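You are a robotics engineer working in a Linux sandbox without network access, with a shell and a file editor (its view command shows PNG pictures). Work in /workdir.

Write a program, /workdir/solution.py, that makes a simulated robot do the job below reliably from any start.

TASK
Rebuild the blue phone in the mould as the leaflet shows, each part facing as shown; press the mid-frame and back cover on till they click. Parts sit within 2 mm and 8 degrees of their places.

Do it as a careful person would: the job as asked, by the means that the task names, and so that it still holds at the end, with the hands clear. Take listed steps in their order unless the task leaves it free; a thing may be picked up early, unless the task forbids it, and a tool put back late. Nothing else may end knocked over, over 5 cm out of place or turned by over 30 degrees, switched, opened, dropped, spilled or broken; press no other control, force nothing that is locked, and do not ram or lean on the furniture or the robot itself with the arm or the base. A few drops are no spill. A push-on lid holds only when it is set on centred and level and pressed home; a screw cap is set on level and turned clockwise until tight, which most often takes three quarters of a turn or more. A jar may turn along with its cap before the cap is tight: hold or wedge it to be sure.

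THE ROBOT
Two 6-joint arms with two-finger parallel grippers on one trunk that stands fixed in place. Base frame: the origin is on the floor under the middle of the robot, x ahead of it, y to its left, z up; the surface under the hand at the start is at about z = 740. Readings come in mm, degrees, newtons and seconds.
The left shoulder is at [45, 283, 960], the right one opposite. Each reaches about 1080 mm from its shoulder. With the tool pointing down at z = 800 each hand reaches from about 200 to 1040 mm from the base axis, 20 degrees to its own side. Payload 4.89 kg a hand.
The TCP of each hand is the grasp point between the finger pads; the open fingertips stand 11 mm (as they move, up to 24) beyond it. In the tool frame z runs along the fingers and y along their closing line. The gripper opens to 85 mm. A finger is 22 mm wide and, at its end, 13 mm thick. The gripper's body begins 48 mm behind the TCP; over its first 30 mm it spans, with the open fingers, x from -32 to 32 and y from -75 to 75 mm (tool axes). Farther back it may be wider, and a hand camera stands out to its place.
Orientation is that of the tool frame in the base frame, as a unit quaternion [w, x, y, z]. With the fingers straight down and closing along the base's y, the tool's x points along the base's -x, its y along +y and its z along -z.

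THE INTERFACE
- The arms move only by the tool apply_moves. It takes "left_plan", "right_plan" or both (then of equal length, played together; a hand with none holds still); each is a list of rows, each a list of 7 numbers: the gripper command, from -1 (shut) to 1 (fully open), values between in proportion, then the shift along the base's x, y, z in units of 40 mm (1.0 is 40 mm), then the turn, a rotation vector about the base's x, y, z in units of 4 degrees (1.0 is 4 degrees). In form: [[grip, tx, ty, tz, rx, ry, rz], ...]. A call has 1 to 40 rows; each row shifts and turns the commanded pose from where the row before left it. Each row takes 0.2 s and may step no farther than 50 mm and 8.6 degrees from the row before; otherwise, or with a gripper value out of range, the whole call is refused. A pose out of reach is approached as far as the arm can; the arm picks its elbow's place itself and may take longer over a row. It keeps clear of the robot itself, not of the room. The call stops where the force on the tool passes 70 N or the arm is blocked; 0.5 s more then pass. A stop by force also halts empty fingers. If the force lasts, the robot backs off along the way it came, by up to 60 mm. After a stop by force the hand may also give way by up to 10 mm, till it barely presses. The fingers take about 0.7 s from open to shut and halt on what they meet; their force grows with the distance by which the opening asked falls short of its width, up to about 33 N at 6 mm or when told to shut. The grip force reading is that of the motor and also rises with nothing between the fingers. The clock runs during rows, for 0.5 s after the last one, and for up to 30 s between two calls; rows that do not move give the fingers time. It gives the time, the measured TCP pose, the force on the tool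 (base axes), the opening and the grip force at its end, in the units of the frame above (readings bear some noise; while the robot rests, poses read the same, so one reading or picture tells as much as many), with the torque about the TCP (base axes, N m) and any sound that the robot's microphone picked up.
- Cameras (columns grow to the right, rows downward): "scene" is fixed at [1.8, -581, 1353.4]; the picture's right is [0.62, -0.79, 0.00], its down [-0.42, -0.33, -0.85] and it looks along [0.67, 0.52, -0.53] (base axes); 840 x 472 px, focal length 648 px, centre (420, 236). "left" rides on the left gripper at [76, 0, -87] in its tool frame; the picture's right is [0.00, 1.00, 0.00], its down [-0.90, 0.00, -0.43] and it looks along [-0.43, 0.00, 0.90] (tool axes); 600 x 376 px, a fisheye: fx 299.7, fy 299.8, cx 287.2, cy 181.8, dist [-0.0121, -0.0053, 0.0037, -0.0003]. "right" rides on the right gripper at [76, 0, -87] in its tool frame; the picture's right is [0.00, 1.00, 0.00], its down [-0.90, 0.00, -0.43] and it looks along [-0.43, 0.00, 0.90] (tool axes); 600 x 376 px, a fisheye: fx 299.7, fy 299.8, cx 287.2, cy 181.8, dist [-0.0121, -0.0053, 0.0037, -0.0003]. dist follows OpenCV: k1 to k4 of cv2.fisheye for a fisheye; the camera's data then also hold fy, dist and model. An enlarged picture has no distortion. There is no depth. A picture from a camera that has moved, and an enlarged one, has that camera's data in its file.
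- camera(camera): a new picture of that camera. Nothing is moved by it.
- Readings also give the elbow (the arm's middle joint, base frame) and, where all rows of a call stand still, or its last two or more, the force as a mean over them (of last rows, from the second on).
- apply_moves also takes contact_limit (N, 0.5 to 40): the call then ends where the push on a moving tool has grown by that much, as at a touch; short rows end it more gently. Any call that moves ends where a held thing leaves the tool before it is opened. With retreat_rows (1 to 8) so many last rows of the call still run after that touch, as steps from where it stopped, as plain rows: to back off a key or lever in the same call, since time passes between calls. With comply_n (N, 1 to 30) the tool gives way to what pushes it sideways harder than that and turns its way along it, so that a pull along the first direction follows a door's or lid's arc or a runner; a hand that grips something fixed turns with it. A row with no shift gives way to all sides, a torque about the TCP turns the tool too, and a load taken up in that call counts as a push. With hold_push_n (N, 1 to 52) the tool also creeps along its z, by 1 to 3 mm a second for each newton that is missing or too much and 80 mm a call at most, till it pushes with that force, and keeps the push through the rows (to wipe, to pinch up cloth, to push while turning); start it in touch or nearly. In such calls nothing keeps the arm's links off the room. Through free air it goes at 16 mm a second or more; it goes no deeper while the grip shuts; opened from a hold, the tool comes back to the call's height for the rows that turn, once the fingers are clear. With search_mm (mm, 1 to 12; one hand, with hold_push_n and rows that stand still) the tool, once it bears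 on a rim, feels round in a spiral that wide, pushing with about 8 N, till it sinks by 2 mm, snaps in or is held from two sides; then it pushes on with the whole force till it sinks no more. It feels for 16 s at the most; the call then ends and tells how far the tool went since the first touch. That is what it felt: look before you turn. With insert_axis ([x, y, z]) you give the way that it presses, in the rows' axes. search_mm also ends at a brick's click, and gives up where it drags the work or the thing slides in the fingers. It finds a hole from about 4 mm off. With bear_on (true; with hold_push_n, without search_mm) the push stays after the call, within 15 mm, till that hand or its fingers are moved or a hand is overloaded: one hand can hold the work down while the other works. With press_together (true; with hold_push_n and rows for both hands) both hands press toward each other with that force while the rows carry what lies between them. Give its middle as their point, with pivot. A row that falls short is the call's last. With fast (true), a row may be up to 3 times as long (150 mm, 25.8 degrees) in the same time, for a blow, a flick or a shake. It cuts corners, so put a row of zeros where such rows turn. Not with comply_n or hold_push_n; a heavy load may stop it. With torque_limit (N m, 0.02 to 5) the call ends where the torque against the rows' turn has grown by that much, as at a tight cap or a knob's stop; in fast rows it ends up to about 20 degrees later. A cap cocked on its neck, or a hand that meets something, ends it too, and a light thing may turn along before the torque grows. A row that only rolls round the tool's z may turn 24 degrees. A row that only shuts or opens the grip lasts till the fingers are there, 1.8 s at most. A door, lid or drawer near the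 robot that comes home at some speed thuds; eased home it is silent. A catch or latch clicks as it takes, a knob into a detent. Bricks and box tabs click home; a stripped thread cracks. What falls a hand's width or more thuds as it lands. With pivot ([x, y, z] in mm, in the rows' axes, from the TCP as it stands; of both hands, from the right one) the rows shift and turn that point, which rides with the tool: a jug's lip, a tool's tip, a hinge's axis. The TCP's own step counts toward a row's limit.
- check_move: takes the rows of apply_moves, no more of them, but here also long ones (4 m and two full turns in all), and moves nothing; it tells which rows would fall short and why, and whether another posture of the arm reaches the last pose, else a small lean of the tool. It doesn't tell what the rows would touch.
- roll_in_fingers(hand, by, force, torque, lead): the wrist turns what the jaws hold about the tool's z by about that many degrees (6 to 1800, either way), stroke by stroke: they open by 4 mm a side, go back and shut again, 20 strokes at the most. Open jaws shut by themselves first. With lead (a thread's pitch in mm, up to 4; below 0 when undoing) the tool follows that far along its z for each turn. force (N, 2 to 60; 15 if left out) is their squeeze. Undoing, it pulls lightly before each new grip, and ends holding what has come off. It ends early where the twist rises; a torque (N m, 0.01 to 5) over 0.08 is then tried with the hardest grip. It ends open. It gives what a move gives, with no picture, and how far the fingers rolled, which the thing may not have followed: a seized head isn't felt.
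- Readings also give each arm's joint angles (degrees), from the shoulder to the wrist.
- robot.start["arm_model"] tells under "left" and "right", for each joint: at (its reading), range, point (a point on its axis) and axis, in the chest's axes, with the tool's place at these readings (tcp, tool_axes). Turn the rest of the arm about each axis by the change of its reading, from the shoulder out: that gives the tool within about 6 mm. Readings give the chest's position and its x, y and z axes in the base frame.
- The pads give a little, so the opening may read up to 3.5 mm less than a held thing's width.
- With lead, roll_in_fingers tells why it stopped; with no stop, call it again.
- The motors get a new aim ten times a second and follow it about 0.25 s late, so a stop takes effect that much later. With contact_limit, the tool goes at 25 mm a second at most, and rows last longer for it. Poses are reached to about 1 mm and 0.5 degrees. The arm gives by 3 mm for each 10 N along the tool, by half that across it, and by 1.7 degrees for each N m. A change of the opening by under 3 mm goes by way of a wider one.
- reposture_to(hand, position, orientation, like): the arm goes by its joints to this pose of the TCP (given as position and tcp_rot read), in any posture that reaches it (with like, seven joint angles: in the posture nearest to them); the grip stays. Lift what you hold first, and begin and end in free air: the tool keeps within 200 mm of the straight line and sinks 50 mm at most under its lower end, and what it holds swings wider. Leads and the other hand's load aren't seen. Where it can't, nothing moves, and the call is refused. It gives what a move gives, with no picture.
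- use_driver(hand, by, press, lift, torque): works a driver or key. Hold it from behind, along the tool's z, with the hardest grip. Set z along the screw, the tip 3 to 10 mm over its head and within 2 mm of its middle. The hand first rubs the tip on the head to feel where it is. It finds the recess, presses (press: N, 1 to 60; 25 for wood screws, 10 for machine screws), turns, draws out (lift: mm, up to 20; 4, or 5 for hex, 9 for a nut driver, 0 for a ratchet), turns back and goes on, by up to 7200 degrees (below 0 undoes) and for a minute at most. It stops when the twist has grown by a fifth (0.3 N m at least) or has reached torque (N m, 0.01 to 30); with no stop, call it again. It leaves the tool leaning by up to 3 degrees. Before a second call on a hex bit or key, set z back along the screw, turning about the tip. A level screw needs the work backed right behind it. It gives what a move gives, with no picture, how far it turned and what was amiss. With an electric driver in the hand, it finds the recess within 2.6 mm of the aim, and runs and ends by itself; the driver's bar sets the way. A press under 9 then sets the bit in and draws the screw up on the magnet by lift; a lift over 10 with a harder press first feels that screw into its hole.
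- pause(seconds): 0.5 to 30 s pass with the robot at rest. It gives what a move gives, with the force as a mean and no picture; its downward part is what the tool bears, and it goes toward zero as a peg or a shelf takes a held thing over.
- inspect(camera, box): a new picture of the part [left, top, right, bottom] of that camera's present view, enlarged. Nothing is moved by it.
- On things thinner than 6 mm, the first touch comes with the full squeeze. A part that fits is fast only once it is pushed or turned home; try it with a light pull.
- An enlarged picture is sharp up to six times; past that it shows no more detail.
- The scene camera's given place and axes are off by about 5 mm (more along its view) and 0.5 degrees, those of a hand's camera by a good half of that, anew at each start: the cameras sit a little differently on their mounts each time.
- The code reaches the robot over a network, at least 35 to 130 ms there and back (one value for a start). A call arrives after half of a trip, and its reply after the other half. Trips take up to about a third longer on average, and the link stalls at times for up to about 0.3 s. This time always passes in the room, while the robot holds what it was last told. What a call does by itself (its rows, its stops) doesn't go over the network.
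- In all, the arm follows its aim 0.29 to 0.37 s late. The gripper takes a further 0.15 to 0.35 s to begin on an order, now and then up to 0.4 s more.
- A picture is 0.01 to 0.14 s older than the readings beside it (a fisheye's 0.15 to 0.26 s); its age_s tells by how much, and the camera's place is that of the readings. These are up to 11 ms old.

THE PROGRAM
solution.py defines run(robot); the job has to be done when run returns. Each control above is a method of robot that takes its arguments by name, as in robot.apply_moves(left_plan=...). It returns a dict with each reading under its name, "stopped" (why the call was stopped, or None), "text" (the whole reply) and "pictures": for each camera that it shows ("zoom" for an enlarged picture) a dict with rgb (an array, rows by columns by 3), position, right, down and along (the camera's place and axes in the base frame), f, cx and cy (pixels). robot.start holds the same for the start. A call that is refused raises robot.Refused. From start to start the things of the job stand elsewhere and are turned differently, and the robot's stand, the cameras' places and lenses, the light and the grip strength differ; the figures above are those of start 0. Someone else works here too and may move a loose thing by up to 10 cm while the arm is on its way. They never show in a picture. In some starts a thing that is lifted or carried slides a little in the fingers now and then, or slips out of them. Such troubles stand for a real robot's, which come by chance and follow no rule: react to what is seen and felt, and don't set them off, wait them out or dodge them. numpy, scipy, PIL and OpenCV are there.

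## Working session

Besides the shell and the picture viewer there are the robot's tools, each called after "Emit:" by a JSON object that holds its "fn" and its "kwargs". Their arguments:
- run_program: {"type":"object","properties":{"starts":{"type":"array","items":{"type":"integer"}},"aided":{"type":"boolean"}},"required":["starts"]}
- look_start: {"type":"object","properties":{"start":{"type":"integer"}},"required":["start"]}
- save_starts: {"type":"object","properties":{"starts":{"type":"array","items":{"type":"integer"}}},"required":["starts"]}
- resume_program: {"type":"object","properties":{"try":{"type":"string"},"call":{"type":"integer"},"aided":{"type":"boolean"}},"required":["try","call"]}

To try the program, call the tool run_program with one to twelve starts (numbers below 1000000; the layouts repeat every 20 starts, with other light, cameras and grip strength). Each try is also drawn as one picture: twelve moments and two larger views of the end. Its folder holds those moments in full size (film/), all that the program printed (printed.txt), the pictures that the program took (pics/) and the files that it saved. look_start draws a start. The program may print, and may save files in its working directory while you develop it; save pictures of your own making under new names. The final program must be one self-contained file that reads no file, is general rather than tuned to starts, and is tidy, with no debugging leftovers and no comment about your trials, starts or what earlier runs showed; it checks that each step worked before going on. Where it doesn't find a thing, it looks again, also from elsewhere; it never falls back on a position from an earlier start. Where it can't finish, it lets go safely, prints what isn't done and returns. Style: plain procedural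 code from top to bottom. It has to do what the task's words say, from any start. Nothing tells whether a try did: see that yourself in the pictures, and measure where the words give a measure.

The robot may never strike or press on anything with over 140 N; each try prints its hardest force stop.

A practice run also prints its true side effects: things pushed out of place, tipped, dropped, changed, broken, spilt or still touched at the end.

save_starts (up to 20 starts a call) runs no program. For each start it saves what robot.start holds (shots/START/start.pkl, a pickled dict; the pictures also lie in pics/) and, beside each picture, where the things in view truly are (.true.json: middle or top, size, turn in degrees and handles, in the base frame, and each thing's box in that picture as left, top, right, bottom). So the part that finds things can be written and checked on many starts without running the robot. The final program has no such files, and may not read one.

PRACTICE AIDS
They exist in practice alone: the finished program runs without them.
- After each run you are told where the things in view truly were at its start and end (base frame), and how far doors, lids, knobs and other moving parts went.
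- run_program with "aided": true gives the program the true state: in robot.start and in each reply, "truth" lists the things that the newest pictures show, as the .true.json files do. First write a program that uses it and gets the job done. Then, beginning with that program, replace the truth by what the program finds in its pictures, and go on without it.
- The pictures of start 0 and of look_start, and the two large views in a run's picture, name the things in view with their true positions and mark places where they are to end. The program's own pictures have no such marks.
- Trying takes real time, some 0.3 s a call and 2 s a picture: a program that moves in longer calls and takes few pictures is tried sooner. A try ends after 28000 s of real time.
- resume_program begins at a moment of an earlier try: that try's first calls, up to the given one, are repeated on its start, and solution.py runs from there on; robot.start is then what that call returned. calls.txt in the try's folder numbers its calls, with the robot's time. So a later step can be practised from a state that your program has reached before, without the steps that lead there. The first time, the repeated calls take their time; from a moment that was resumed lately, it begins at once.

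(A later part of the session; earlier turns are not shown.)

```bash
cd /workdir && python summ.py 030 && wc -l src/*.py && cat runs/030_start26/log.txt | cut -c1-220 | head -120
```

```text
030_start26 | scree(aside) SLIP@92 ~scr ~scr ~scr ~scr ~scr ~scr ~scr ~scr ~scr ~scr ~scr ~scr ~scr ~scr ~scr ~scr ~scr ~scr ~scr ~scr ~scr ~scr ~scr ~scr ~scr ~scr => Stopped: the screen frame was not found. Not done: screen frame, logic board, camera, earp calls 204 views 93 cpu 365

030_start27 | motor(aside) | back(aside) | scree 6 | logic 7 | camer 2 | earpi 2 | jack 4 | motor 2 | port 3 | speak SLIP@307 BRING0@307 ~spe ~spe | speak 4 | batte 3 | mid-f 2 snap | back 2 snap => The phone is rebuilt. calls 411 views 155 cpu 268

030_start28 | scree(aside) | scree NOGRASP DRAG@130 | scree 3 | logic 4 | camer 2 ?[camera] | earpi 4 ?[camera] | jack 3 ?[camera] | motor 3 | port ind unk | port 4 | speak 2 ?[camera] | batte 5 ?[camera] | mid-f 3 snap | back 2 snap => The phone is rebuilt. calls 419 views 157 cpu 271

030_start29 | scree 2 | logic 2 | camer 6 | earpi 2 | jack 4 | motor 2 | port c 6 | speak APPR@260 MISS@261 ~spe ~spe | speak 2 | batte 6 | mid-f 3 snap | back 3 snap => The phone is rebuilt. calls 368 views 144 cpu 227

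030_start30 ~mot ~mot ~mot | scree(aside) | scree 3 | logic c 8 | camer ind unk | camer 7 ?[logic board, camera] ?[logic board] | logic nudge DRAG@237 | earpi 3 | jack ind DRAG@269 | jack 6 ?[camera] | motor ind MISS@314 ~mot | motor ind unk ~mot | motor ind unk ~mot | motor ind unk ~mot | motor ind unk SLIP@376 ~mot ~mot ~mot | motor ind unk ~mot | motor ind unk ~mot | motor ind unk ~mot | motor ind unk ~mot | motor ind MISS@462 ~mot | motor ind SLIP@474 unk ~mot | motor ind unk ~mot | motor ind unk ~mot | motor ind APPR@515 MISS@516 ~mot | motor NOGRASP ~mot | motor NOGRASP ~mot => Stopped: the motor could not be seated. Not done: motor, port board, speaker, battery, mid calls 529 views 180 cpu 588

030_start31 | scree 3 | logic 3 | camer 2 | earpi 3 | jack 7 | motor APPR@218 MISS@219 ~mot ~mot | motor 3 | port 2 | speak 3 | batte 5 | mid-f 3 snap | back 5 snap => The phone is rebuilt. calls 371 views 145 cpu 239

030_start32 | port(aside) | earpi(aside) | scree(aside) | scree 3 | logic 8 | camer 3 | earpi 5 | jack 2 | motor 6 | port 2 | speak 2 | batte 7 | mid-f 3 snap | back c 6 snap => The phone is rebuilt. calls 428 views 162 cpu 250

  120 src/a_geometry.py
   95 src/b_models.py
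  289 src/c_vision.py
  187 src/d_motion.py
  293 src/e_plan.py
  151 src/f_find.py
  196 src/g_handle.py
  135 src/h_job.py
 1466 total
[3]   recognise v 0 mould s0.95 c0.87 [592.59   2.44 745.15] yaw -89.9 tilt 0.4 None
[5]   recognise v 1 mould s0.95 c0.89 [588.18  -2.41 745.75] yaw -90.0 tilt 0.1 None
[7]   recognise v 2 mould s0.97 c0.89 [591.98  -2.64 747.38] yaw -89.7 tilt 0.4 None
[9]   recognise v 3 mould s0.92 c0.86 [591.6    0.77 746.72] yaw -89.7 tilt 0.4 None
[11]   recognise v 4 mould s0.98 c0.88 [588.51   2.54 746.27] yaw -89.9 tilt 0.5 None
[11] calibrate left [ 79.78  -0.67 -89.31 -20.07 -20.29  88.23] [590.08  -0.49 749.     0.     0.   -89.84]
[14]   recognise v 5 mould s0.98 c0.88 [587.81  -0.93 750.69] yaw -89.8 tilt 0.2 None
[16]   recognise v 6 mould s0.95 c0.88 [592.36  -1.03 750.08] yaw -89.9 tilt 0.1 None
[18]   recognise v 7 mould s0.95 c0.85 [592.01   0.62 751.49] yaw -89.8 tilt 0.2 None
[20]   recognise v 8 mould s0.95 c0.87 [588.59   2.06 751.11] yaw -89.7 tilt 0.3 None
[20] calibrate right [ 77.25   0.27 -84.82 -20.01 -20.02  88.17] [590.15   0.23 749.     0.     0.   -89.79]
[37] sightings back cover 40 [[483.0, 101.0, 743.0], [621.0, -289.0, 752.0], [515.0, 100.0, 736.0]]
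[41]   recognise v 17 back cover s0.76 c0.57 [481.95 102.81 750.9 ] yaw -92.6 tilt 9.5 ([481.0, 102.0, 750.0], -93.0, 10)
[41] find back cover [481.95 102.81 750.41] yaw -92.6 tilt 9.5 ([481.0, 102.0, 750.0], -93.0, 10) cpu 15
[41] sightings mid-frame 40 [[483.0, 213.0, 752.0], [485.0, 195.0, 748.0], [449.0, 296.0, 741.0]]
[45]   recognise v 19 mid-frame s0.86 c0.94 [482.61 214.94 749.72] yaw 10.2 tilt 0.6 ([482.0, 214.0, 749.0], 10.0, 0)
[45] find mid-frame [482.72 215.05 745.96] yaw 10.1 tilt 0.0 ([482.0, 214.0, 749.0], 10.0, 0) cpu 23
[45] sightings screen frame 40 [[700.0, -17.0, 747.0], [424.0, 194.0, 745.0], [426.0, 226.0, 744.0]]
[49]   recognise v 21 screen frame s0.91 c0.85 [698.39 -18.57 748.13] yaw -177.0 tilt 9.7 ([698.0, -17.0, 748.0], -177.0, 10)
[49] find screen frame [698.39 -18.57 747.47] yaw -177.0 tilt 9.7 ([698.0, -17.0, 748.0], -177.0, 10) cpu 34
[49] sightings battery 40 [[713.0, 86.0, 753.0], [708.0, 67.0, 742.0], [677.0, 100.0, 740.0]]
[53]   recognise v 23 battery s0.86 c0.87 [712.76  85.37 752.95] yaw 75.0 tilt 25.4 ([712.0, 87.0, 752.0], 74.0, 26)
[53] find battery [712.76  85.37 752.1 ] yaw 75.0 tilt 25.4 ([712.0, 87.0, 752.0], 74.0, 26) cpu 43
[53] sightings logic board 40 [[579.0, -77.0, 744.0], [559.0, -68.0, 741.0], [527.0, 36.0, 745.0]]
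[57]   recognise v 25 logic board s0.81 c0.90 [581.03 -78.31 744.39] yaw -24.1 tilt 5.5 ([580.0, -76.0, 744.0], -24.0, 6)
[57] find logic board [581.03 -78.31 744.96] yaw -24.1 tilt 5.5 ([580.0, -76.0, 744.0], -24.0, 6) cpu 53
[57] sightings port board 40 [[691.0, -308.0, 742.0], [703.0, -313.0, 744.0], [794.0, 101.0, 738.0]]
[62]   recognise v 27 port board s0.89 c0.84 [ 690.67 -307.94  740.59] yaw -29.3 tilt 0.4 ([690.0, -308.0, 742.0], -29.0, 0)
[62] find port board [ 690.62 -307.86  741.87] yaw -29.3 tilt 0.0 ([690.0, -308.0, 742.0], -29.0, 0) cpu 68
[62] sightings speaker 40 [[455.0, -59.0, 748.0], [410.0, 315.0, 745.0], [410.0, -317.0, 747.0]]
[66]   recognise v 29 speaker s0.87 c0.96 [458.71 -56.68 740.42] yaw -174.6 tilt 0.6 ([458.0, -57.0, 742.0], 5.0, 0)
[66] find speaker [458.7  -56.94 742.23] yaw -174.8 tilt 0.0 ([458.0, -57.0, 742.0], 5.0, 0) cpu 83
[66] sightings camera 40 [[679.0, -213.0, 746.0], [480.0, 224.0, 739.0], [775.0, -249.0, 747.0]]
[70]   recognise v 31 camera s0.93 c0.62 [ 678.29 -213.58  745.22] yaw -115.8 tilt 0.5 ([679.0, -213.0, 746.0], -116.0, 0)
[70] find camera [ 678.27 -213.54  745.88] yaw -115.8 tilt 0.0 ([679.0, -213.0, 746.0], -116.0, 0) cpu 101
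[70] sightings earpiece 40 [[592.0, -193.0, 738.0], [592.0, -195.0, 750.0], [459.0, -294.0, 746.0]]
[74]   recognise v 33 earpiece s0.81 c0.89 [ 591.01 -195.9   744.2 ] yaw -98.8 tilt 1.7 ([591.0, -196.0, 745.0], 81.0, 0)
[74] find earpiece [ 590.91 -196.04  744.76] yaw -98.9 tilt 0.0 ([591.0, -196.0, 745.0], 81.0, 0) cpu 118
[74] sightings jack 40 [[464.0, -293.0, 737.0], [539.0, 28.0, 752.0], [477.0, 224.0, 742.0]]
[78]   recognise v 35 jack s0.82 c0.87 [ 462.96 -292.51  742.21] yaw 47.1 tilt 0.1 ([463.0, -293.0, 742.0], 47.0, 0)
[78] find jack [ 462.96 -292.52  742.12] yaw 47.2 tilt 0.0 ([463.0, -293.0, 742.0], 47.0, 0) cpu 136
[78] sightings motor 40 [[593.0, -142.0, 741.0], [669.0, 1.0, 745.0]]
[82]   recognise v 37 motor s0.83 c0.72 [ 591.38 -140.82  746.06] yaw -0.0 tilt 1.7 ([592.0, -141.0, 745.0], 52.0, 0)
[82] find motor [ 591.46 -140.64  744.76] yaw 0.4 tilt 0.0 ([592.0, -141.0, 745.0], 52.0, 0) cpu 164
[82] ==== move_part screen frame False clock 311.6
[82] choose_grasp right screen frame ('width 56.0 pitch 15.0 slide -12.3 rise 6.0 bite 3.3 length 19.3 grounded 1.0 cramp 0.0 leaflet 0.0 flush 0.0 cost 15.2', 'INDIRECT', 'wrist 70 lean 17')
[82] choose_drag right screen frame ('cost 18.5', array([ 8.94, 15.62,  0.  ]), array([0.  , 0.  , 1.97]))
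[84] touch short 0.0
[85]     hover v 39 screen frame s0.95 c0.78 [ 0.25 -1.84 -0.    0.19  0.17  0.05] ([698.0, -17.0, 748.0], -177.0, 10)
[86] touch short 0.0
[87] touch short 0.0
[87] approach True
[89]     watch v 40 screen frame s0.95 c0.74 [ 0.33  0.72 -1.25  0.25 -0.13 -0.23] 
[91]     watch v 41 screen frame s0.95 c0.74 [-0.09  0.03 -0.1  -0.08 -0.08  0.  ] 
[91] pick screen frame (True, array([-11.99,   0.11,  -5.92, -11.43, -11.81,  89.28])) 53.00000000000023 56.0 9.8
[92]    stop take_to lay_down stopped in row 13 (right hand): the held thing left the tool; the commanded pose is now the measured one [0.0, 0.9, -0.8]
[92] lay_down screen frame [64.4  -8.69 40.  ] False
[98]   recognise v 42 screen frame s0.12 c0.17 [596.03 -64.44 750.47] yaw 83.2 tilt 56.4 ([633.0, -49.0, 758.0], -177.0, 12)
[98]   recognise v 42 screen frame s0.15 c0.07 [571.03 -61.59 779.71] yaw 31.9 tilt 80.6 ([633.0, -49.0, 758.0], -177.0, 12)
[100] sightings screen frame 180 [[696.0, -182.0, 744.0], [484.0, -184.0, 747.0], [589.0, 24.0, 746.0]]
[104]   recognise v 45 screen frame s0.08 c0.13 [ 726.36 -183.8   731.33] yaw -3.8 tilt 30.7 ([633.0, -49.0, 758.0], -177.0, 12)
[104]   recognise v 45 screen frame s0.28 c0.36 [ 706.58 -161.43  747.22] yaw -0.0 tilt 117.8 ([633.0, -49.0, 758.0], -177.0, 12)
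[108]   recognise v 47 screen frame s0.10 c0.16 [ 464.94 -190.64  731.68] yaw 1.8 tilt 15.5 ([633.0, -49.0, 758.0], -177.0, 12)
[108]   recognise v 47 screen frame s0.29 c0.23 [ 486.7  -164.89  722.05] yaw -1.9 tilt 91.9 ([633.0, -49.0, 758.0], -177.0, 12)
[112]   recognise v 49 screen frame s0.14 c0.22 [605.43  43.07 746.39] yaw -85.5 tilt 36.4 ([633.0, -49.0, 758.0], -177.0, 12)
[112]   recognise v 49 screen frame s0.18 c0.24 [609.44  44.38 717.95] yaw -48.5 tilt 101.5 ([633.0, -49.0, 758.0], -177.0, 12)
[130] sightings screen frame 180 [[607.0, -322.0, 762.0], [717.0, 322.0, 749.0], [684.0, 321.0, 743.0]]
[134]   recognise v 59 screen frame s0.05 c0.20 [ 610.03 -291.58  715.  ] yaw 89.5 tilt 17.0 ([633.0, -49.0, 758.0], -177.0, 12)
[134]   recognise v 59 screen frame s0.27 c0.32 [ 598.65 -331.23  729.82] yaw 89.9 tilt 76.3 ([633.0, -49.0, 758.0], -177.0, 12)
[139]   recognise v 61 screen frame s0.00 c0.30 [706.04 311.14 789.05] yaw -149.9 tilt 57.9 ([633.0, -49.0, 758.0], -177.0, 12)
[139]   recognise v 61 screen frame s0.51 c0.19 [697.38 315.2  731.57] yaw 87.7 tilt 114.9 ([633.0, -49.0, 758.0], -177.0, 12)
[143]   recognise v 63 screen frame s0.05 c0.21 [701.47 294.39 724.29] yaw 93.9 tilt 17.8 ([633.0, -49.0, 758.0], -177.0, 12)
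[143]   recognise v 63 screen frame s0.42 c0.31 [665.48 322.65 747.48] yaw -91.2 tilt 117.8 ([633.0, -49.0, 758.0], -177.0, 12)
[160] sightings screen frame 180 [[623.0, 322.0, 749.0], [587.0, 321.0, 749.0], [702.0, 324.0, 745.0]]
[165]   recognise v 73 screen frame s0.04 c0.19 [605.29 302.27 718.94] yaw 86.7 tilt 47.3 ([633.0, -49.0, 758.0], -177.0, 12)
[165]   recognise v 73 screen frame s0.41 c0.28 [617.55 312.67 747.54] yaw -89.1 tilt 76.2 ([633.0, -49.0, 758.0], -177.0, 12)
[169]   recognise v 75 screen frame s0.08 c0.21 [570.63 299.7  753.15] yaw -92.5 tilt 37.0 ([633.0, -49.0, 758.0], -177.0, 12)
[169]   recognise v 75 screen frame s0.27 c0.35 [597.48 318.84 712.36] yaw -178.6 tilt 68.4 ([633.0, -49.0, 758.0], -177.0, 12)
[173]   recognise v 77 screen frame s0.06 c0.20 [693.81 297.98 739.35] yaw -86.7 tilt 14.5 ([633.0, -49.0, 758.0], -177.0, 12)
[173]   recognise v 77 screen frame s0.41 c0.31 [698.56 318.25 748.64] yaw 90.3 tilt 118.9 ([633.0, -49.0, 758.0], -177.0, 12)
[190] sightings screen frame 180 [[481.0, 323.0, 750.0], [517.0, 323.0, 749.0], [594.0, 324.0, 756.0]]
[195]   recognise v 87 screen frame s0.10 c0.21 [466.34 298.65 736.85] yaw 93.8 tilt 13.8 ([633.0, -49.0, 758.0], -177.0, 12)
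[195]   recognise v 87 screen frame s0.30 c0.35 [500.74 313.5  731.74] yaw 92.9 tilt 74.7 ([633.0, -49.0, 758.0], -177.0, 12)
[199]   recognise v 89 screen frame s0.10 c0.24 [517.22 292.27 713.38] yaw -90.0 tilt 13.6 ([633.0, -49.0, 758.0], -177.0, 12)
[199]   recognise v 89 screen frame s0.22 c0.19 [510.75 317.12 715.85] yaw -90.2 tilt 95.3 ([633.0, -49.0, 758.0], -177.0, 12)
[203]   recognise v 91 screen frame s0.05 c0.22 [611.07 298.57 742.22] yaw 94.8 tilt 18.5 ([633.0, -49.0, 758.0], -177.0, 12)
[203]   recognise v 91 screen frame s0.49 c0.30 [571.46 323.28 744.64] yaw -90.5 tilt 116.8 ([633.0, -49.0, 758.0], -177.0, 12)
[204] END [('screen frame', ([633.0, -49.0, 758.0], -177.0, 12)), ('logic board', ([580.0, -76.0, 744.0], -24.0, 6)), ('camera', ([679.0, -213.0, 746.0], -116.0, 0)), ('earpiece', ([591.0, -196.0, 745.0], 81.0, 0)), ('ja
```

```bash
cd /workdir && cat src/a_geometry.py src/b_models.py src/c_vision.py
```

```text
"""Rebuilds the blue phone in its mould.

Every thing is modelled as a few coloured prisms. The hand cameras find it by matching drawings of that model and
measure it by fitting the model's edges. Lengths are in mm, angles in degrees, poses are 4 x 4 matrices.
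"""
from functools import lru_cache
from types import SimpleNamespace

import cv2
import numpy as np
from numpy.linalg import inv, norm
from scipy.ndimage import gaussian_filter1d
from scipy.optimize import least_squares
from scipy.spatial.transform import Rotation


# ---------------------------------------------------------------- geometry

def pose(shift=(0, 0, 0), turn=(0, 0, 0)):
    matrix = np.eye(4)
    matrix[:3, :3] = Rotation.from_rotvec(turn, degrees=True).as_matrix()
    matrix[:3, 3] = shift
    return matrix


def pose_of(six):
    return pose(six[:3], six[3:])


def six_of(matrix):
    return np.r_[matrix[:3, 3], Rotation.from_matrix(matrix[:3, :3]).as_rotvec(degrees=True)]


def carry(matrix, points):
    return np.asarray(points, float) @ matrix[:3, :3].T + matrix[:3, 3]


def tilt_of(matrix):
    return np.degrees(np.arccos(np.clip(matrix[2, 2], -1, 1)))


def yaw_of(matrix):
    """Turn about z, read from the y axis so that it serves for parts and for a hand that points down."""
    return np.degrees(np.arctan2(-matrix[0, 1], matrix[1, 1]))


def wrap(angle, period=360):
    return (angle + period / 2) % period - period / 2


def swing(start, end):
    """The shortest turn that takes one direction to another."""
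    axis = np.cross(start, end)
    angle = np.degrees(np.arctan2(norm(axis), np.dot(start, end)))
    return pose(turn=angle * (axis / norm(axis) if norm(axis) > 1e-9 else np.array([1., 0, 0])))


def rectangle(x, y, width, length, radius=0):
    angles = np.radians([0, 45, 90] if radius else [45])
    corners = []
    for k, (sx, sy) in enumerate([(1, 1), (-1, 1), (-1, -1), (1, -1)]):
        centre = np.array([x + sx * (width / 2 - radius), y + sy * (length / 2 - radius)])
        corners.append(centre + radius * np.c_[np.cos(angles + k * np.pi / 2), np.sin(angles + k * np.pi / 2)])
    return np.vstack(corners)


def circle(x, y, diameter):
    angles = np.arange(16) * np.pi / 8
    return np.c_[x + diameter / 2 * np.cos(angles), y + diameter / 2 * np.sin(angles)]


def prism(outline, bottom, top, colour=(0, 0, 0), side=None, sharp=True):
    side = 0.6 * np.array(colour) if side is None else side
    return SimpleNamespace(outline=np.array(outline, float), bottom=bottom, top=top, colour=colour, side=side,
                           sharp=sharp)


def patch(outline, height, colour, sharp=True):
    return prism(outline, height, height + 0.03, colour, colour, sharp)


def solid(prisms, spacing=1.0):
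    """Faces for casting rays, and sample points along the edges, of a body made of convex prisms."""
    faces, colours, first, points, tangents, corners = [], [], [], [], [], []
    for piece in prisms:
        sides = np.roll(piece.outline, -1, 0) - piece.outline
        lengths = norm(sides, axis=1)
        outward = np.c_[sides[:, 1], -sides[:, 0]] / lengths[:, None]
        first.append(len(faces))
        faces += [(0, 0, 1, piece.top), (0, 0, -1, -piece.bottom)]
        faces += [(*normal, 0, normal @ corner) for normal, corner in zip(outward, piece.outline)]
        colours += [piece.colour, 0.6 * np.array(piece.colour)] + [piece.side] * len(sides)
        for height in [piece.top, piece.bottom] if piece.top - piece.bottom > 0.1 else [piece.top]:
            for corner, side, length in zip(piece.outline, sides, lengths):
                count = int(length / spacing + 0.7) * piece.sharp
                corners.append((*corner, height))
                points += [(*(corner + side * (i + 0.5) / count), height) for i in range(count)]
                tangents += [(*(side / length), 0)] * count
    faces, corners = np.array(faces, np.float32), np.array(corners)
    middle = (corners.min(0) + corners.max(0)) / 2
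    return SimpleNamespace(prisms=prisms, faces=faces, colours=np.array(colours, np.float32), first=np.array(first),
                           owner=np.searchsorted(first, np.arange(len(faces)), 'right') - 1,
                           points=np.array(points), tangents=np.array(tangents), corners=corners, middle=middle,
                           size=np.ptp(corners, axis=0), radius=norm(corners - middle, axis=1).max())


def cast(body, eye, rays, up=(0, 0, 1)):
    """How far each ray goes until it meets the body (inf for a miss), and the colour that it meets, lit from up."""
    light = (1.5 + (body.faces[:, :3] @ up).clip(0)) / (1.5 + body.faces[:, 2].clip(0))
    slope = rays.astype(np.float32) @ body.faces[:, :3].T
    slope[slope == 0] = 1e-9
    reach = (body.faces[:, 3] - body.faces[:, :3] @ eye.astype(np.float32)) / slope
    entry = np.where(slope < 0, reach, -np.inf)
    enters = np.maximum.reduceat(entry, body.first, axis=1)
    leaves = np.minimum.reduceat(np.where(slope > 0, reach, np.inf), body.first, axis=1)
    enters[(enters > leaves) | (enters < 0)] = np.inf
    face = np.where(body.owner == enters.argmin(1)[:, None], entry, -np.inf).argmax(1)
    return enters.min(1), np.float32(light[:, None] * body.colours)[face]


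# ---------------------------------------------------------------- the things
# Each part has its origin in the middle of its underside, x to the right and y toward the mould's arrow.

BLACK, GREY, STEEL, WHITE = (52, 52, 54), (85, 86, 90), (190, 191, 194), (215, 215, 215)
GOLD, COPPER, ORANGE, RED, BLUE = (215, 185, 105), (195, 140, 100), (215, 100, 45), (195, 55, 50), (55, 68, 160)
PAD, FLOOR, RIM = 6.9, 3.05, 4.62
WALLS = [(-25.8, -25.8, -56.8, 56.8), (25.8, 25.8, -56.8, 56.8), (-25.8, 25.8, -56.8, -56.8), (-25.8, 25.8, 56.8, 56.8),
         (-25.8, 25.8, 41.8, 41.8), (-25.8, 25.8, 13.4, 13.4), (-25.8, 23, -38.6, -38.6), (-23, -23, -38.6, 13.4),
         (23, 23, -38.6, 13.4), (-14.8, -14.8, 41.8, 56.8), (-8.5, -8.5, 45.8, 56.8), (8.5, 8.5, 45.8, 56.8),
         (-8.5, 8.5, 45.8, 45.8), (11.8, 11.8, 42.8, 56.8), (11.8, 25.8, 42.8, 42.8), (-8.8, -8.8, -56.8, -38.6),
         (13.8, 13.8, -56.8, -38.6), (13.8, 25.8, -44.8, -44.8)]
CORNERS = [(1, 1), (-1, 1), (-1, -1), (1, -1)]

BODIES = {
    'mould': solid(
        [prism(rectangle(0, 0, 94, 170, 5), -9, 0, STEEL, sharp=False),
         prism(rectangle(0, 0, 46, 112, 3.3), 0, PAD, ORANGE),
         patch([(10.92, 68.07), (0, 81.9), (-10.92, 68.07)], 0, RED)]
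        + [prism(arm, bottom, top, BLACK, BLACK) for sx, sy in CORNERS
           for thick, bottom, top in ((4.92, 0, 7.5), (2.63, 7.5, 9.2))
           for arm in (rectangle(30.9 * sx, (53.7 + thick / 4) * sy, thick, 16.4 + thick / 2),
                       rectangle((22.7 + thick / 4) * sx, 61.9 * sy, 16.4 + thick / 2, thick))], 3),
    'screen frame': solid(
        [prism(rectangle(0, 0, 56, 118, 4.7), 0, FLOOR, STEEL, BLACK), patch(rectangle(0, -12, 30, 34), FLOOR, GREY),
         patch(rectangle(8, 24, 12, 16), FLOOR, (230, 150, 75))]
        + [prism(rectangle((x0 + x1) / 2, (y0 + y1) / 2, x1 - x0 + 1.1, y1 - y0 + 1.1), FLOOR, RIM, BLACK, BLACK)
           for x0, x1, y0, y1 in WALLS], 3),
    'logic board': solid(
        [prism(rectangle(0, 0, 49.6, 26.4, 1), 0, 0.9, (45, 75, 122)),
         prism(rectangle(-11.57, 0.14, 21.5, 20.6), 0.9, 3.9, STEEL),
         prism(rectangle(14.48, 5.17, 14.9, 11.9), 0.9, 3.5, COPPER),
         prism(rectangle(14.49, -8.39, 12.1, 5.1), 0.9, 3.3, GOLD, BLACK)], 1.5),
    'camera': solid(
        [prism(rectangle(0, 0, 11.85, 11.85, 0.8), 1.2, 4.1, (68, 68, 70), (125, 125, 120)),
         prism(rectangle(0, 0, 11.85, 11.85, 0.8), 0, 1.2, (225, 130, 50), (85, 58, 38)),
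         patch(rectangle(-5.35, 0, 1.1, 10.8), 4.1, (155, 153, 148), sharp=False),
         patch(rectangle(0, -5.35, 10.8, 1.1), 4.1, (155, 153, 148), sharp=False),
         prism(circle(0, 0, 7.9), 4.1, 5.3, (45, 45, 46), (45, 45, 46), sharp=False),
         prism(circle(0, 0, 7.2), 5.3, 5.7, (110, 113, 116), (45, 45, 46)),
         patch(circle(0, 0, 5.6), 5.7, (64, 64, 66)), patch(circle(0, 0, 2.2), 5.73, (66, 72, 112), sharp=False)], 0.6),
    'earpiece': solid(
        [prism(rectangle(0, 0, 14.67, 8.63, 1.3), 0, 3.5, STEEL), patch(rectangle(0, 0, 10, 4, 1.8), 3.5, BLACK)], 0.6),
    'jack': solid(
        [prism(rectangle(0, -1.55, 8.9, 9.85, 0.5), 0, 4.2, BLACK), prism(rectangle(0, 4.9, 9, 3.1), 0, 1, BLACK),
         prism(rectangle(0, 4.9, 3.4, 3.1), 1, 3.8, (140, 140, 140))]
        + [patch(rectangle(x, -4.08, 1.84, 4.02), 4.2, GOLD) for x in (-2.8, 0, 2.8)], 0.6),
    'motor': solid(
        [prism(circle(0, 0, 9.67), 0, 3.5, (200, 160, 75), (155, 120, 50)), patch(circle(0, 0, 7.25), 3.5, RED)], 0.6),
    'port board': solid(
        [prism(rectangle(0, 0, 20.6, 16.2, 0.8), 0, 0.9, (55, 122, 68)),
         prism(rectangle(0, -4.42, 8.57, 7.02), 0.9, 3.73, STEEL),
         prism(rectangle(0, 5.39, 11.03, 3.03), 0.9, 2.54, GOLD, BLACK)], 0.7),
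    'speaker': solid(
        [prism(rectangle(0, 0, 14.64, 15.86, 1.3), 0, 4.4, BLACK), patch(circle(0, 0, 11.2), 4.4, WHITE),
         patch(circle(0, 0, 6.4), 4.43, (88, 92, 102))], 0.7),
    'battery': solid(
        [prism(rectangle(0, 0, 43.65, 49.45, 1), 0, 4.2, (62, 62, 64)),
         patch(rectangle(0, 21.2, 43.1, 7.04), 4.2, (215, 175, 35)),
         patch(rectangle(13.08, 22.18, 9, 3.47), 4.23, COPPER),
         patch(rectangle(-6.29, -16.57, 21.84, 8.41), 4.2, (170, 170, 170))], 1.5),
    'mid-frame': solid(
        [prism(rectangle(0, 0, 56, 118, 4.1), 0, 5.85, (62, 62, 62)),
         patch(rectangle(-0.19, -4.49, 44.2, 85.3, 1.5), 5.85, STEEL),
         patch(rectangle(-4.69, 41.58, 25.2, 9.1, 1.5), 5.85, STEEL),
         patch(rectangle(11.81, 27.03, 11.85, 13.87, 1), 5.88, GREY),
         patch(rectangle(-4.17, 14, 10.78, 8.79), 5.88, BLACK)], 3),
    'back cover': solid(
        [prism(rectangle(0, 0, 59.2, 121.2, 5), 0, 7.1, BLUE, BLUE),
         prism(rectangle(0, 0, 56.6, 118.6, 3.7), 7.1, 8.4, BLUE, BLUE),
         patch(rectangle(18.13, 49.03, 15, 15, 3), 8.4, BLACK), patch(circle(5.44, 51.73, 4.1), 8.4, (225, 222, 195)),
         patch(circle(18.3, 49.2, 9.2), 8.43, GREY), patch(circle(18.3, 49.2, 7), 8.46, (35, 35, 38))]
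        + [patch(rectangle(-21.9 + 2.42 * k, -48.65, 1, 5.3), 8.4, (25, 28, 45)) for k in range(5)], 2),
}

# What is fixed to the bench, in the mould's axes: x, y, width, length and top. The mould's plate is at height 0.
BENCH_HEIGHT, TABLE, BENCH_EDGE, LEAFLET_FOOT = 740, -9, -182, 178
FIXTURES = [(0, 0, 98, 170, 0), (-168, 5.5, 178, 296, -6), (169, 5.5, 178, 217, -6),
            (-122.5, 123.5, 63, 7, 2), (-122.5, 39.3, 64.5, 7, 2), (-213.4, -26.1, 60, 7, 2), (-122.5, -28.4, 45, 7, 2),
            (-213.4, -110.2, 60, 7, 2), (-122.5, -107.8, 45, 7, 2), (-213.5, 77.2, 32, 38, 2), (135.5, 70.6, 38, 20, 2),
            (215.2, 70.6, 9, 9, 2), (112.2, 5.2, 7, 10, 2), (168, 5.2, 11, 7, 2), (224.2, 5.2, 7, 7, 2),
            (130.2, -60, 15, 12, 2), (200, -60, 12, 13, 2), (440, -79, 120, 122, 67), (-450, 80, 124, 150, 25)]

# The leaflet: where each part goes on the screen frame, in order.
SEATS = {'logic board': (0, 27.6, FLOOR), 'camera': (18.8, 49.8, FLOOR), 'earpiece': (0, 51.3, FLOOR),
         'jack': (-20.3, 49.3, FLOOR), 'motor': (19.8, -50.8, FLOOR), 'port board': (2.5, -47.7, FLOOR),
         'speaker': (-17.3, -47.7, FLOOR), 'battery': (0, -12.6, FLOOR), 'mid-frame': (0, 0, 3.65),
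         'back cover': (0, 0, 3.05)}
ORDER, PRESSED = ['screen frame', *SEATS], ['mid-frame', 'back cover']
SYMMETRY = {'earpiece': 180, 'speaker': 180, 'motor': 15}

# How far over its underside the fingertips best hold a part, and how far over its seat it may first come to rest.
GRIP_HEIGHTS = {'logic board': -1, 'port board': -1, 'battery': 0.5, 'mid-frame': 1.2, 'back cover': 2.2}
REST_HEIGHTS = {'screen frame': 0.6, 'mid-frame': 2.4, 'back cover': 3}


# ---------------------------------------------------------------- vision
# A view is a picture without distortion: rgb, f, centre, the pose of the camera and how far that may be off (play).

TILE = 32
SPINS = np.arange(0, 360, 10)
AZIMUTHS = {0: 1, 15: 6, 30: 12, 45: 16, 60: 20, 75: 22, 90: 24, 110: 16, 130: 14, 150: 8, 180: 1}
ASPECTS = [pose(turn=(180, 0, 0)) @ pose(turn=(lean * np.cos(a), lean * np.sin(a), 0))
           for lean, count in AZIMUTHS.items() for a in np.arange(count) * 2 * np.pi / count]
TURNS = np.array([[(pose(turn=(0, 0, spin)) @ aspect)[:3, :3] for spin in SPINS] for aspect in ASPECTS])


def pixels(view, points):
    """Pixels of points that are given in the camera's axes."""
    return view.centre + view.f * points[..., :2] / points[..., 2:]


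def sample(image, spots):
    spots = spots.astype(np.float32)
    return cv2.remap(image, spots[..., 0], spots[..., 1], cv2.INTER_LINEAR, borderMode=cv2.BORDER_REPLICATE)


def in_picture(view, spots, border=2):
    return ((spots > border) & (spots < np.array(view.rgb.shape[1::-1]) - 1 - border)).all(-1)


def grid_rays(count, pitch):
    steps = (np.arange(count) - (count - 1) / 2) * pitch
    return np.dstack([*np.meshgrid(steps, steps), np.ones((count, count))])


def tones(rgb):
    """Brightness and two hues, each of which hardly depends on the exposure but for an offset."""
    red, green, blue = np.moveaxis(rgb, -1, 0)
    total = red + green + blue + 40
    return np.stack([np.log(total), 2.2 * (red - blue) / total, 2.2 * (2 * green - red - blue) / total], -1)


def edge_field(tone):
    """Edge directions as doubled angles, so that it doesn't matter which side is the brighter."""
    down, across = np.gradient(tone, axis=(-3, -2))
    xx, yy, xy = (across ** 2).sum(-1), (down ** 2).sum(-1), (across * down).sum(-1)
    return np.stack([xx - yy, 2 * xy], -1) / (xx + yy + 0.012)[..., None]


def pixel_size(body):
    return 2 * body.radius / (TILE - 4)


@lru_cache(maxsize=None)
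def drawing(name, aspect):
    """The body seen from one aspect, at twice the size of a tile; the fourth channel is its cover."""
    body, distance = BODIES[name], 280.0
    eye = inv(pose((0, 0, distance)) @ ASPECTS[aspect] @ pose(-body.middle))
    rays = grid_rays(2 * TILE, pixel_size(body) / 2 / distance).reshape(-1, 3)
    up = -eye[:3, 2] if eye[2, 2] > -0.6 else (0, 0, 1)
    depth, colour = cast(body, eye[:3, 3], rays @ eye[:3, :3].T, up)
    return (np.c_[colour, np.ones(len(rays))] * np.isfinite(depth)[:, None]).reshape(2 * TILE, -1, 4).astype(np.float32)


def templates(name, chosen):
    tiles = []
    for aspect, spin in chosen:
        turn = cv2.getRotationMatrix2D((TILE - 0.5, TILE - 0.5), -float(SPINS[spin]), 1)
        turned = cv2.warpAffine(drawing(name, aspect), turn, (2 * TILE, 2 * TILE))
        tiles.append(cv2.GaussianBlur(cv2.resize(turned, (TILE, TILE), interpolation=cv2.INTER_AREA), (3, 3), 0.6))
    tiles = np.array(tiles)
    cover = tiles[..., 3:]
    tone = tones(tiles[..., :3] + (1 - cover) * np.float32([150, 110, 150]))
    edges = edge_field(tone).reshape(len(tiles), -1)
    mask = (cover > 0.8).reshape(len(tiles), -1).astype(np.float32)
    mask /= np.maximum(mask.sum(1, keepdims=True), 1)
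    tone = tone.reshape(len(tiles), -1, 3)
    mean = np.einsum('kp,kpc->kc', mask, tone)
    tone = tone - mean[:, None]
    return SimpleNamespace(mask=mask, mean=mean, tone=(tone * mask[..., None]).reshape(len(tiles), -1),
                           spread=np.einsum('kp,kpc->k', mask, tone ** 2),
                           area=np.minimum(1, 4 * cover.sum((1, 2, 3)) / drawing(name, 0)[..., 3].sum()),
                           edges=edges / (edges ** 2).sum(1, keepdims=True))


def likeness(tone, edges, places, drawn):
    """How well each template matches the picture with its corner at each place."""
    windows = np.lib.stride_tricks.sliding_window_view
    scores = []
    for start in range(0, len(places), 1500):
        rows, columns = places[start:start + 1500].T
        seen = windows(tone, (TILE, TILE, 3))[rows, columns].reshape(len(rows), -1, 3)
        mean = np.stack([np.ascontiguousarray(seen[..., c]) @ drawn.mask.T for c in range(3)], -1)
        spread = (seen ** 2).sum(-1) @ drawn.mask.T - (mean ** 2).sum(-1)
        pattern = (2 * seen.reshape(len(rows), -1) @ drawn.tone.T + 0.02) / (spread + drawn.spread + 0.03)
        outline = windows(edges, (TILE, TILE, 2))[rows, columns].reshape(len(rows), -1) @ drawn.edges.T
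        off = ((mean - drawn.mean) ** 2 * np.float32([0.5, 2, 2])).sum(-1)
        scores.append(0.5 * pattern + 0.6 * outline - 0.6 * off / (1 + off) - 0.3 * (1 - drawn.area))
    return np.vstack(scores)


def search(view, name, point, radius, lean, count, handicap=None):
    """The likeliest poses, with their scores, of a thing within radius of point and tilted by up to lean.

    The function handicap tells how much less likely the thing is along rays from the camera.
    """
    body = BODIES[name]
    toward = carry(inv(view.camera), point)
    distance, gaze = norm(toward), swing([0, 0, 1], toward)
    pitch = pixel_size(body) / distance
    span = 2 * int(radius / pixel_size(body)) + TILE + 2
    rays = grid_rays(span, pitch)
    spots = pixels(view, carry(gaze, rays))
    tone = tones(sample(cv2.GaussianBlur(view.rgb, (0, 0), 0.65 * pitch * view.f), spots))
    edges = edge_field(tone)
    gaze = view.camera @ gaze
    chosen = np.argwhere(TURNS[..., 2] @ gaze[2, :3] >= np.cos(np.radians(lean)))
    inner = (slice(TILE // 2, 1 - TILE // 2),) * 2
    busy = cv2.blur(norm(edges, axis=-1), (TILE * 3 // 4,) * 2)[inner] > 0.12
    places = np.argwhere(busy & in_picture(view, spots)[inner])
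    if not len(places):
        return []
    rays = (rays[inner] - (pitch / 2, pitch / 2, 0)) @ gaze[:3, :3].T
    odds = np.zeros(rays.shape[:2]) if handicap is None else -handicap(gaze[:3, 3], rays)
    if len(places) > 1500:
        places = places[places.sum(1) % 2 == 0]
        flat = chosen[np.argsort(-abs(TURNS[tuple(chosen.T)][:, :, 2] @ gaze[2, :3]))]
        rough = likeness(tone, edges, places, templates(name, np.r_[flat[:72], flat[72::len(flat) // 30]]))
        places = places[np.argsort(-rough.max(1) - odds[tuple(places.T)])[:500]]
    scores = likeness(tone, edges, places, templates(name, chosen)) + odds[tuple(places.T)][:, None]
    found = []
    for _ in range(count):
        place, k = np.unravel_index(scores.argmax(), scores.shape)
        ray = rays[tuple(places[place])]
        guess = pose(gaze[:3, 3] + ray * (point[2] - gaze[2, 3]) / ray[2])
        guess[:3, :3] = gaze[:3, :3] @ TURNS[tuple(chosen[k])]
        found.append((scores[place, k], guess @ pose(-body.middle)))
        alike = (TURNS[tuple(chosen.T)] * TURNS[tuple(chosen[k])]).sum((1, 2)) > 1 + 2 * np.cos(np.radians(25))
        scores[np.ix_(norm(places - places[place], axis=1) < TILE / 4, alike | (radius > 60))] = -9
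    return found


def hidden(points, blockers):
    """Which points, in the camera's axes, lie behind one of the blockers, which are bodies with their poses there."""
    behind = np.zeros(len(points), bool)
    for body, place in blockers:
        eye = inv(place)
        behind |= cast(body, eye[:3, 3], points @ eye[:3, :3].T)[0] < 0.999
    return behind


def visible_edges(view, body, seen, blockers):
    """The edge points that show from the camera, with the step in colour across each (zero on the outline)."""
    eye, up = inv(seen)[:3, 3], (view.camera @ seen)[2, :3]
    rays = body.points - eye
    distance = norm(rays, axis=1)
    rays /= distance[:, None]
    across = np.cross(rays, body.tangents)
    across /= norm(across, axis=1)[:, None] + 1e-9
    (depth_a, colour_a), (depth_b, colour_b) = (cast(body, eye, rays + side * across / distance[:, None], up)
                                                for side in (0.12, -0.12))
    outline = np.isinf(depth_a) != np.isinf(depth_b)
    step = np.where(outline[:, None], 0, colour_a - colour_b)
    shows = (np.minimum(depth_a, depth_b) > distance - 1) & (outline | (norm(step, axis=1) > 12))
    shows &= ~hidden(carry(seen, body.points), blockers)
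    return body.points[shows], across[shows], step[shows] / (norm(step[shows], axis=1)[:, None] + 1e-9)


def match_edges(view, seen, edges, reach):
    """Looks within reach of each model edge for one in the picture; gives their offsets, weights and derivatives."""
    points, across, step = edges
    if not len(points):
        return np.zeros(0), np.zeros(0), np.zeros((0, 7))
    local = carry(seen, points)
    spots = pixels(view, local)
    normals = pixels(view, carry(seen, points + 0.01 * across)) - spots
    normals /= norm(normals, axis=1)[:, None] + 1e-12
    scale = view.f / local[:, 2]
    limit = max(2.0, reach * scale.mean())
    pitch = max(0.5, limit / 14)
    steps = np.arange(-20, 21) * pitch
    profile = sample(view.smooth, spots[:, None] + steps[:, None] * normals[:, None])
    slope = 3 * gaussian_filter1d(profile, 1.5, axis=1, order=1)
    strength = np.where(step.any(1)[:, None], np.einsum('nsc,nc->ns', slope, step), 0.7 * norm(slope, axis=2))
    middle = strength[:, 1:-1]
    peaks = np.sqrt(np.maximum(middle, 0)) * (middle >= strength[:, :-2]) * (middle > strength[:, 2:])
    peaks *= (abs(steps[1:-1]) <= limit) * np.exp(-0.5 * (steps[1:-1] / limit) ** 2)
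    rows, best = np.arange(len(points)), peaks.argmax(1)
    before, top, after = (strength[rows, best + k] for k in range(3))
    offsets = (steps[best + 1] + pitch * np.clip(0.5 * (before - after) / (before - 2 * top + after - 1e-9), -1, 1))
    weights = np.clip((peaks[rows, best] ** 2 - 2) / 12, 0, 1)
    push = np.c_[normals, -(normals * local[:, :2]).sum(1) / local[:, 2]] @ seen[:3, :3]
    slopes = np.c_[push, np.radians(np.cross(points, push)), (push * points).sum(1)]
    inside = in_picture(view, spots, 4)
    return (offsets / scale)[inside], weights[inside], slopes[inside]


def fit(views, name, guess, doubt, reach, blockers=()):
    """Fits a thing's edges to some views, from a guessed pose with the covariance doubt (in the thing's axes).

    The pose holds for the last view's camera; the others may be off by their play, and the model by a little in size.
    Also gives the share of the visible edges that the pictures bear out (support) and how well the colours match.
    """
    body, place, size = BODIES[name], guess, 4 + 3 * len(views)
    blocked = [[(other, inv(view.camera) @ at) for other, at in [*blockers, *view.fingers]] for view in views]
    belief = np.eye(size) / views[0].play ** 2
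    belief[:6, :6], belief[6, 6] = inv(doubt), (body.radius / 0.04) ** 2
    shifts, supports, edges, swell = np.zeros((len(views), 3)), np.zeros(len(views)), {}, 0
    for stage in range(9):
        rows = []
        for i, view in enumerate(views):
            seen = inv(view.camera) @ place @ pose(shifts[i])
            fine = max(0.25, 2 * seen[2, 3] / view.f)
            width = fine * max(1, reach / fine) ** max(0, 1 - stage / 6)
            if stage % 3 == 0:
                edges[i] = visible_edges(view, body, seen, blocked[i])
            offsets, weights, slopes = match_edges(view, seen, edges[i], width)
            misses = (offsets - swell * slopes[:, 6]) / (0.6 * fine)
            supports[i] = weights @ np.exp(-0.5 * misses ** 2) / max(len(offsets), 12)
            slopes = np.hstack([slopes] + [slopes[:, :3] * (i == k) for k in range(len(views) - 1)])
            rows.append(np.c_[offsets / width, weights * 40 / max(40, len(offsets)), slopes / width])
        rows = np.vstack(rows)
        offsets, weights, slopes = rows[:, 0], rows[:, 1], rows[:, 2:]
        pull = belief @ np.r_[six_of(inv(place) @ guess), 0, -shifts[:-1].ravel()]
        change = np.zeros(size)
        for _ in range(3):
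            trust = 25 * weights / (1 + ((offsets - slopes @ change) / 0.3) ** 2)
            information = slopes.T @ (trust[:, None] * slopes) + belief
            change = np.linalg.solve(information, slopes.T @ (trust * offsets) + pull)
        place, swell = place @ pose_of(change[:6]), change[6]
        shifts[:-1] += change[7:].reshape(-1, 3)
    colours = [colour_match(view, body, inv(view.camera) @ place @ pose(shift), others)
               for view, shift, others in zip(views, shifts, blocked)]
    return SimpleNamespace(pose=place, support=supports.mean(), colour=np.mean(colours), views=views)


def colour_match(view, body, seen, blockers):
    """How well the body's colours match the picture where it should show, from about 0 to 1."""
    toward = carry(seen, body.middle)
    rays = carry(swing([0, 0, 1], toward), grid_rays(48, body.radius / 23 / norm(toward)).reshape(-1, 3))
    eye = inv(seen)
    depth, colour = cast(body, eye[:3, 3], rays @ eye[:3, :3].T, (view.camera @ seen)[2, :3])
    shows = np.isfinite(depth) & in_picture(view, pixels(view, rays))
    shows[shows] = ~hidden(rays[shows] * depth[shows, None], blockers)
    if shows.sum() < 20:
        return 0.0
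    expected, found = tones(colour[shows]), tones(sample(view.smooth, pixels(view, rays[shows])[None])[0])
    off = ((expected.mean(0) - found.mean(0)) ** 2 @ [0.5, 2, 2])
    expected, found = expected - expected.mean(0), found - found.mean(0)
    pattern = (2 * (expected * found).sum(1).mean() + 0.03) / ((expected ** 2 + found ** 2).sum(1).mean() + 0.03)
    return pattern - off / (1 + off)


def spread(shift, turn):
    return np.diag(np.r_[np.broadcast_to(shift, 3), np.broadcast_to(turn, 3)] ** 2.0)


def merit(result):
    return result.support + result.colour


def refit(views, name, guess, doubt, blockers=()):
    """The best of fits that reach ever farther from the guess; the farther, the better it has to be."""
    fits = [(fit(views, name, guess, doubt, reach, blockers), reach) for reach in (1, 2.5, 4.5)]
    return max(fits, key=lambda pair: merit(pair[0]) - 0.025 * pair[1])[0]


def crossing(views, points):
    """Where the rays from the views' cameras through these points come closest, and by how much each misses it."""
    rays = [point - view.camera[:3, 3] for view, point in zip(views, points)]
    across = [1.0001 * np.eye(3) - np.outer(ray, ray) / (ray @ ray) for ray in rays]
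    middle = np.linalg.solve(sum(across), sum(matrix @ point for matrix, point in zip(across, points)))
    return middle, [matrix @ (middle - point) for matrix, point in zip(across, points)]


def recognise(views, name, point, radius, lean, blockers=()):
    """The best fit of a thing near a point, or None where nothing of the kind shows."""
    body, fits = BODIES[name], []
    roughs = [[fit([view], name, guess, spread(6, 12), 1.3 * pixel_size(body))
               for _, guess in search(view, name, point, radius, lean, 3)] for view in views]
    if not all(roughs):
        return None
    for i, rough in [(i, rough) for i in range(len(views)) for rough in roughs[i]]:
        middles = [carry((rough if k == i else max(roughs[k], key=merit)).pose, body.middle) for k in range(len(views))]
        middle, misses = crossing(views, middles)
        agreeing = [SimpleNamespace(**{**vars(view), 'camera': pose(miss.clip(-2.5, 2.5)) @ view.camera})
                    for view, miss in zip(views, misses)]
        fits.append(fit(agreeing, name, pose(middle - middles[i]) @ rough.pose, spread(2, 10), 1.5, blockers))
    best = max(fits, key=merit)
    fits += [fit(best.views, name, best.pose @ pose(turn=(0, 0, spin)), spread(2, 10), reach, blockers)
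             for spin, reach in ((0, 3), (90, 1.5), (180, 1.5), (270, 1.5))]
    return max(fits, key=merit)
```

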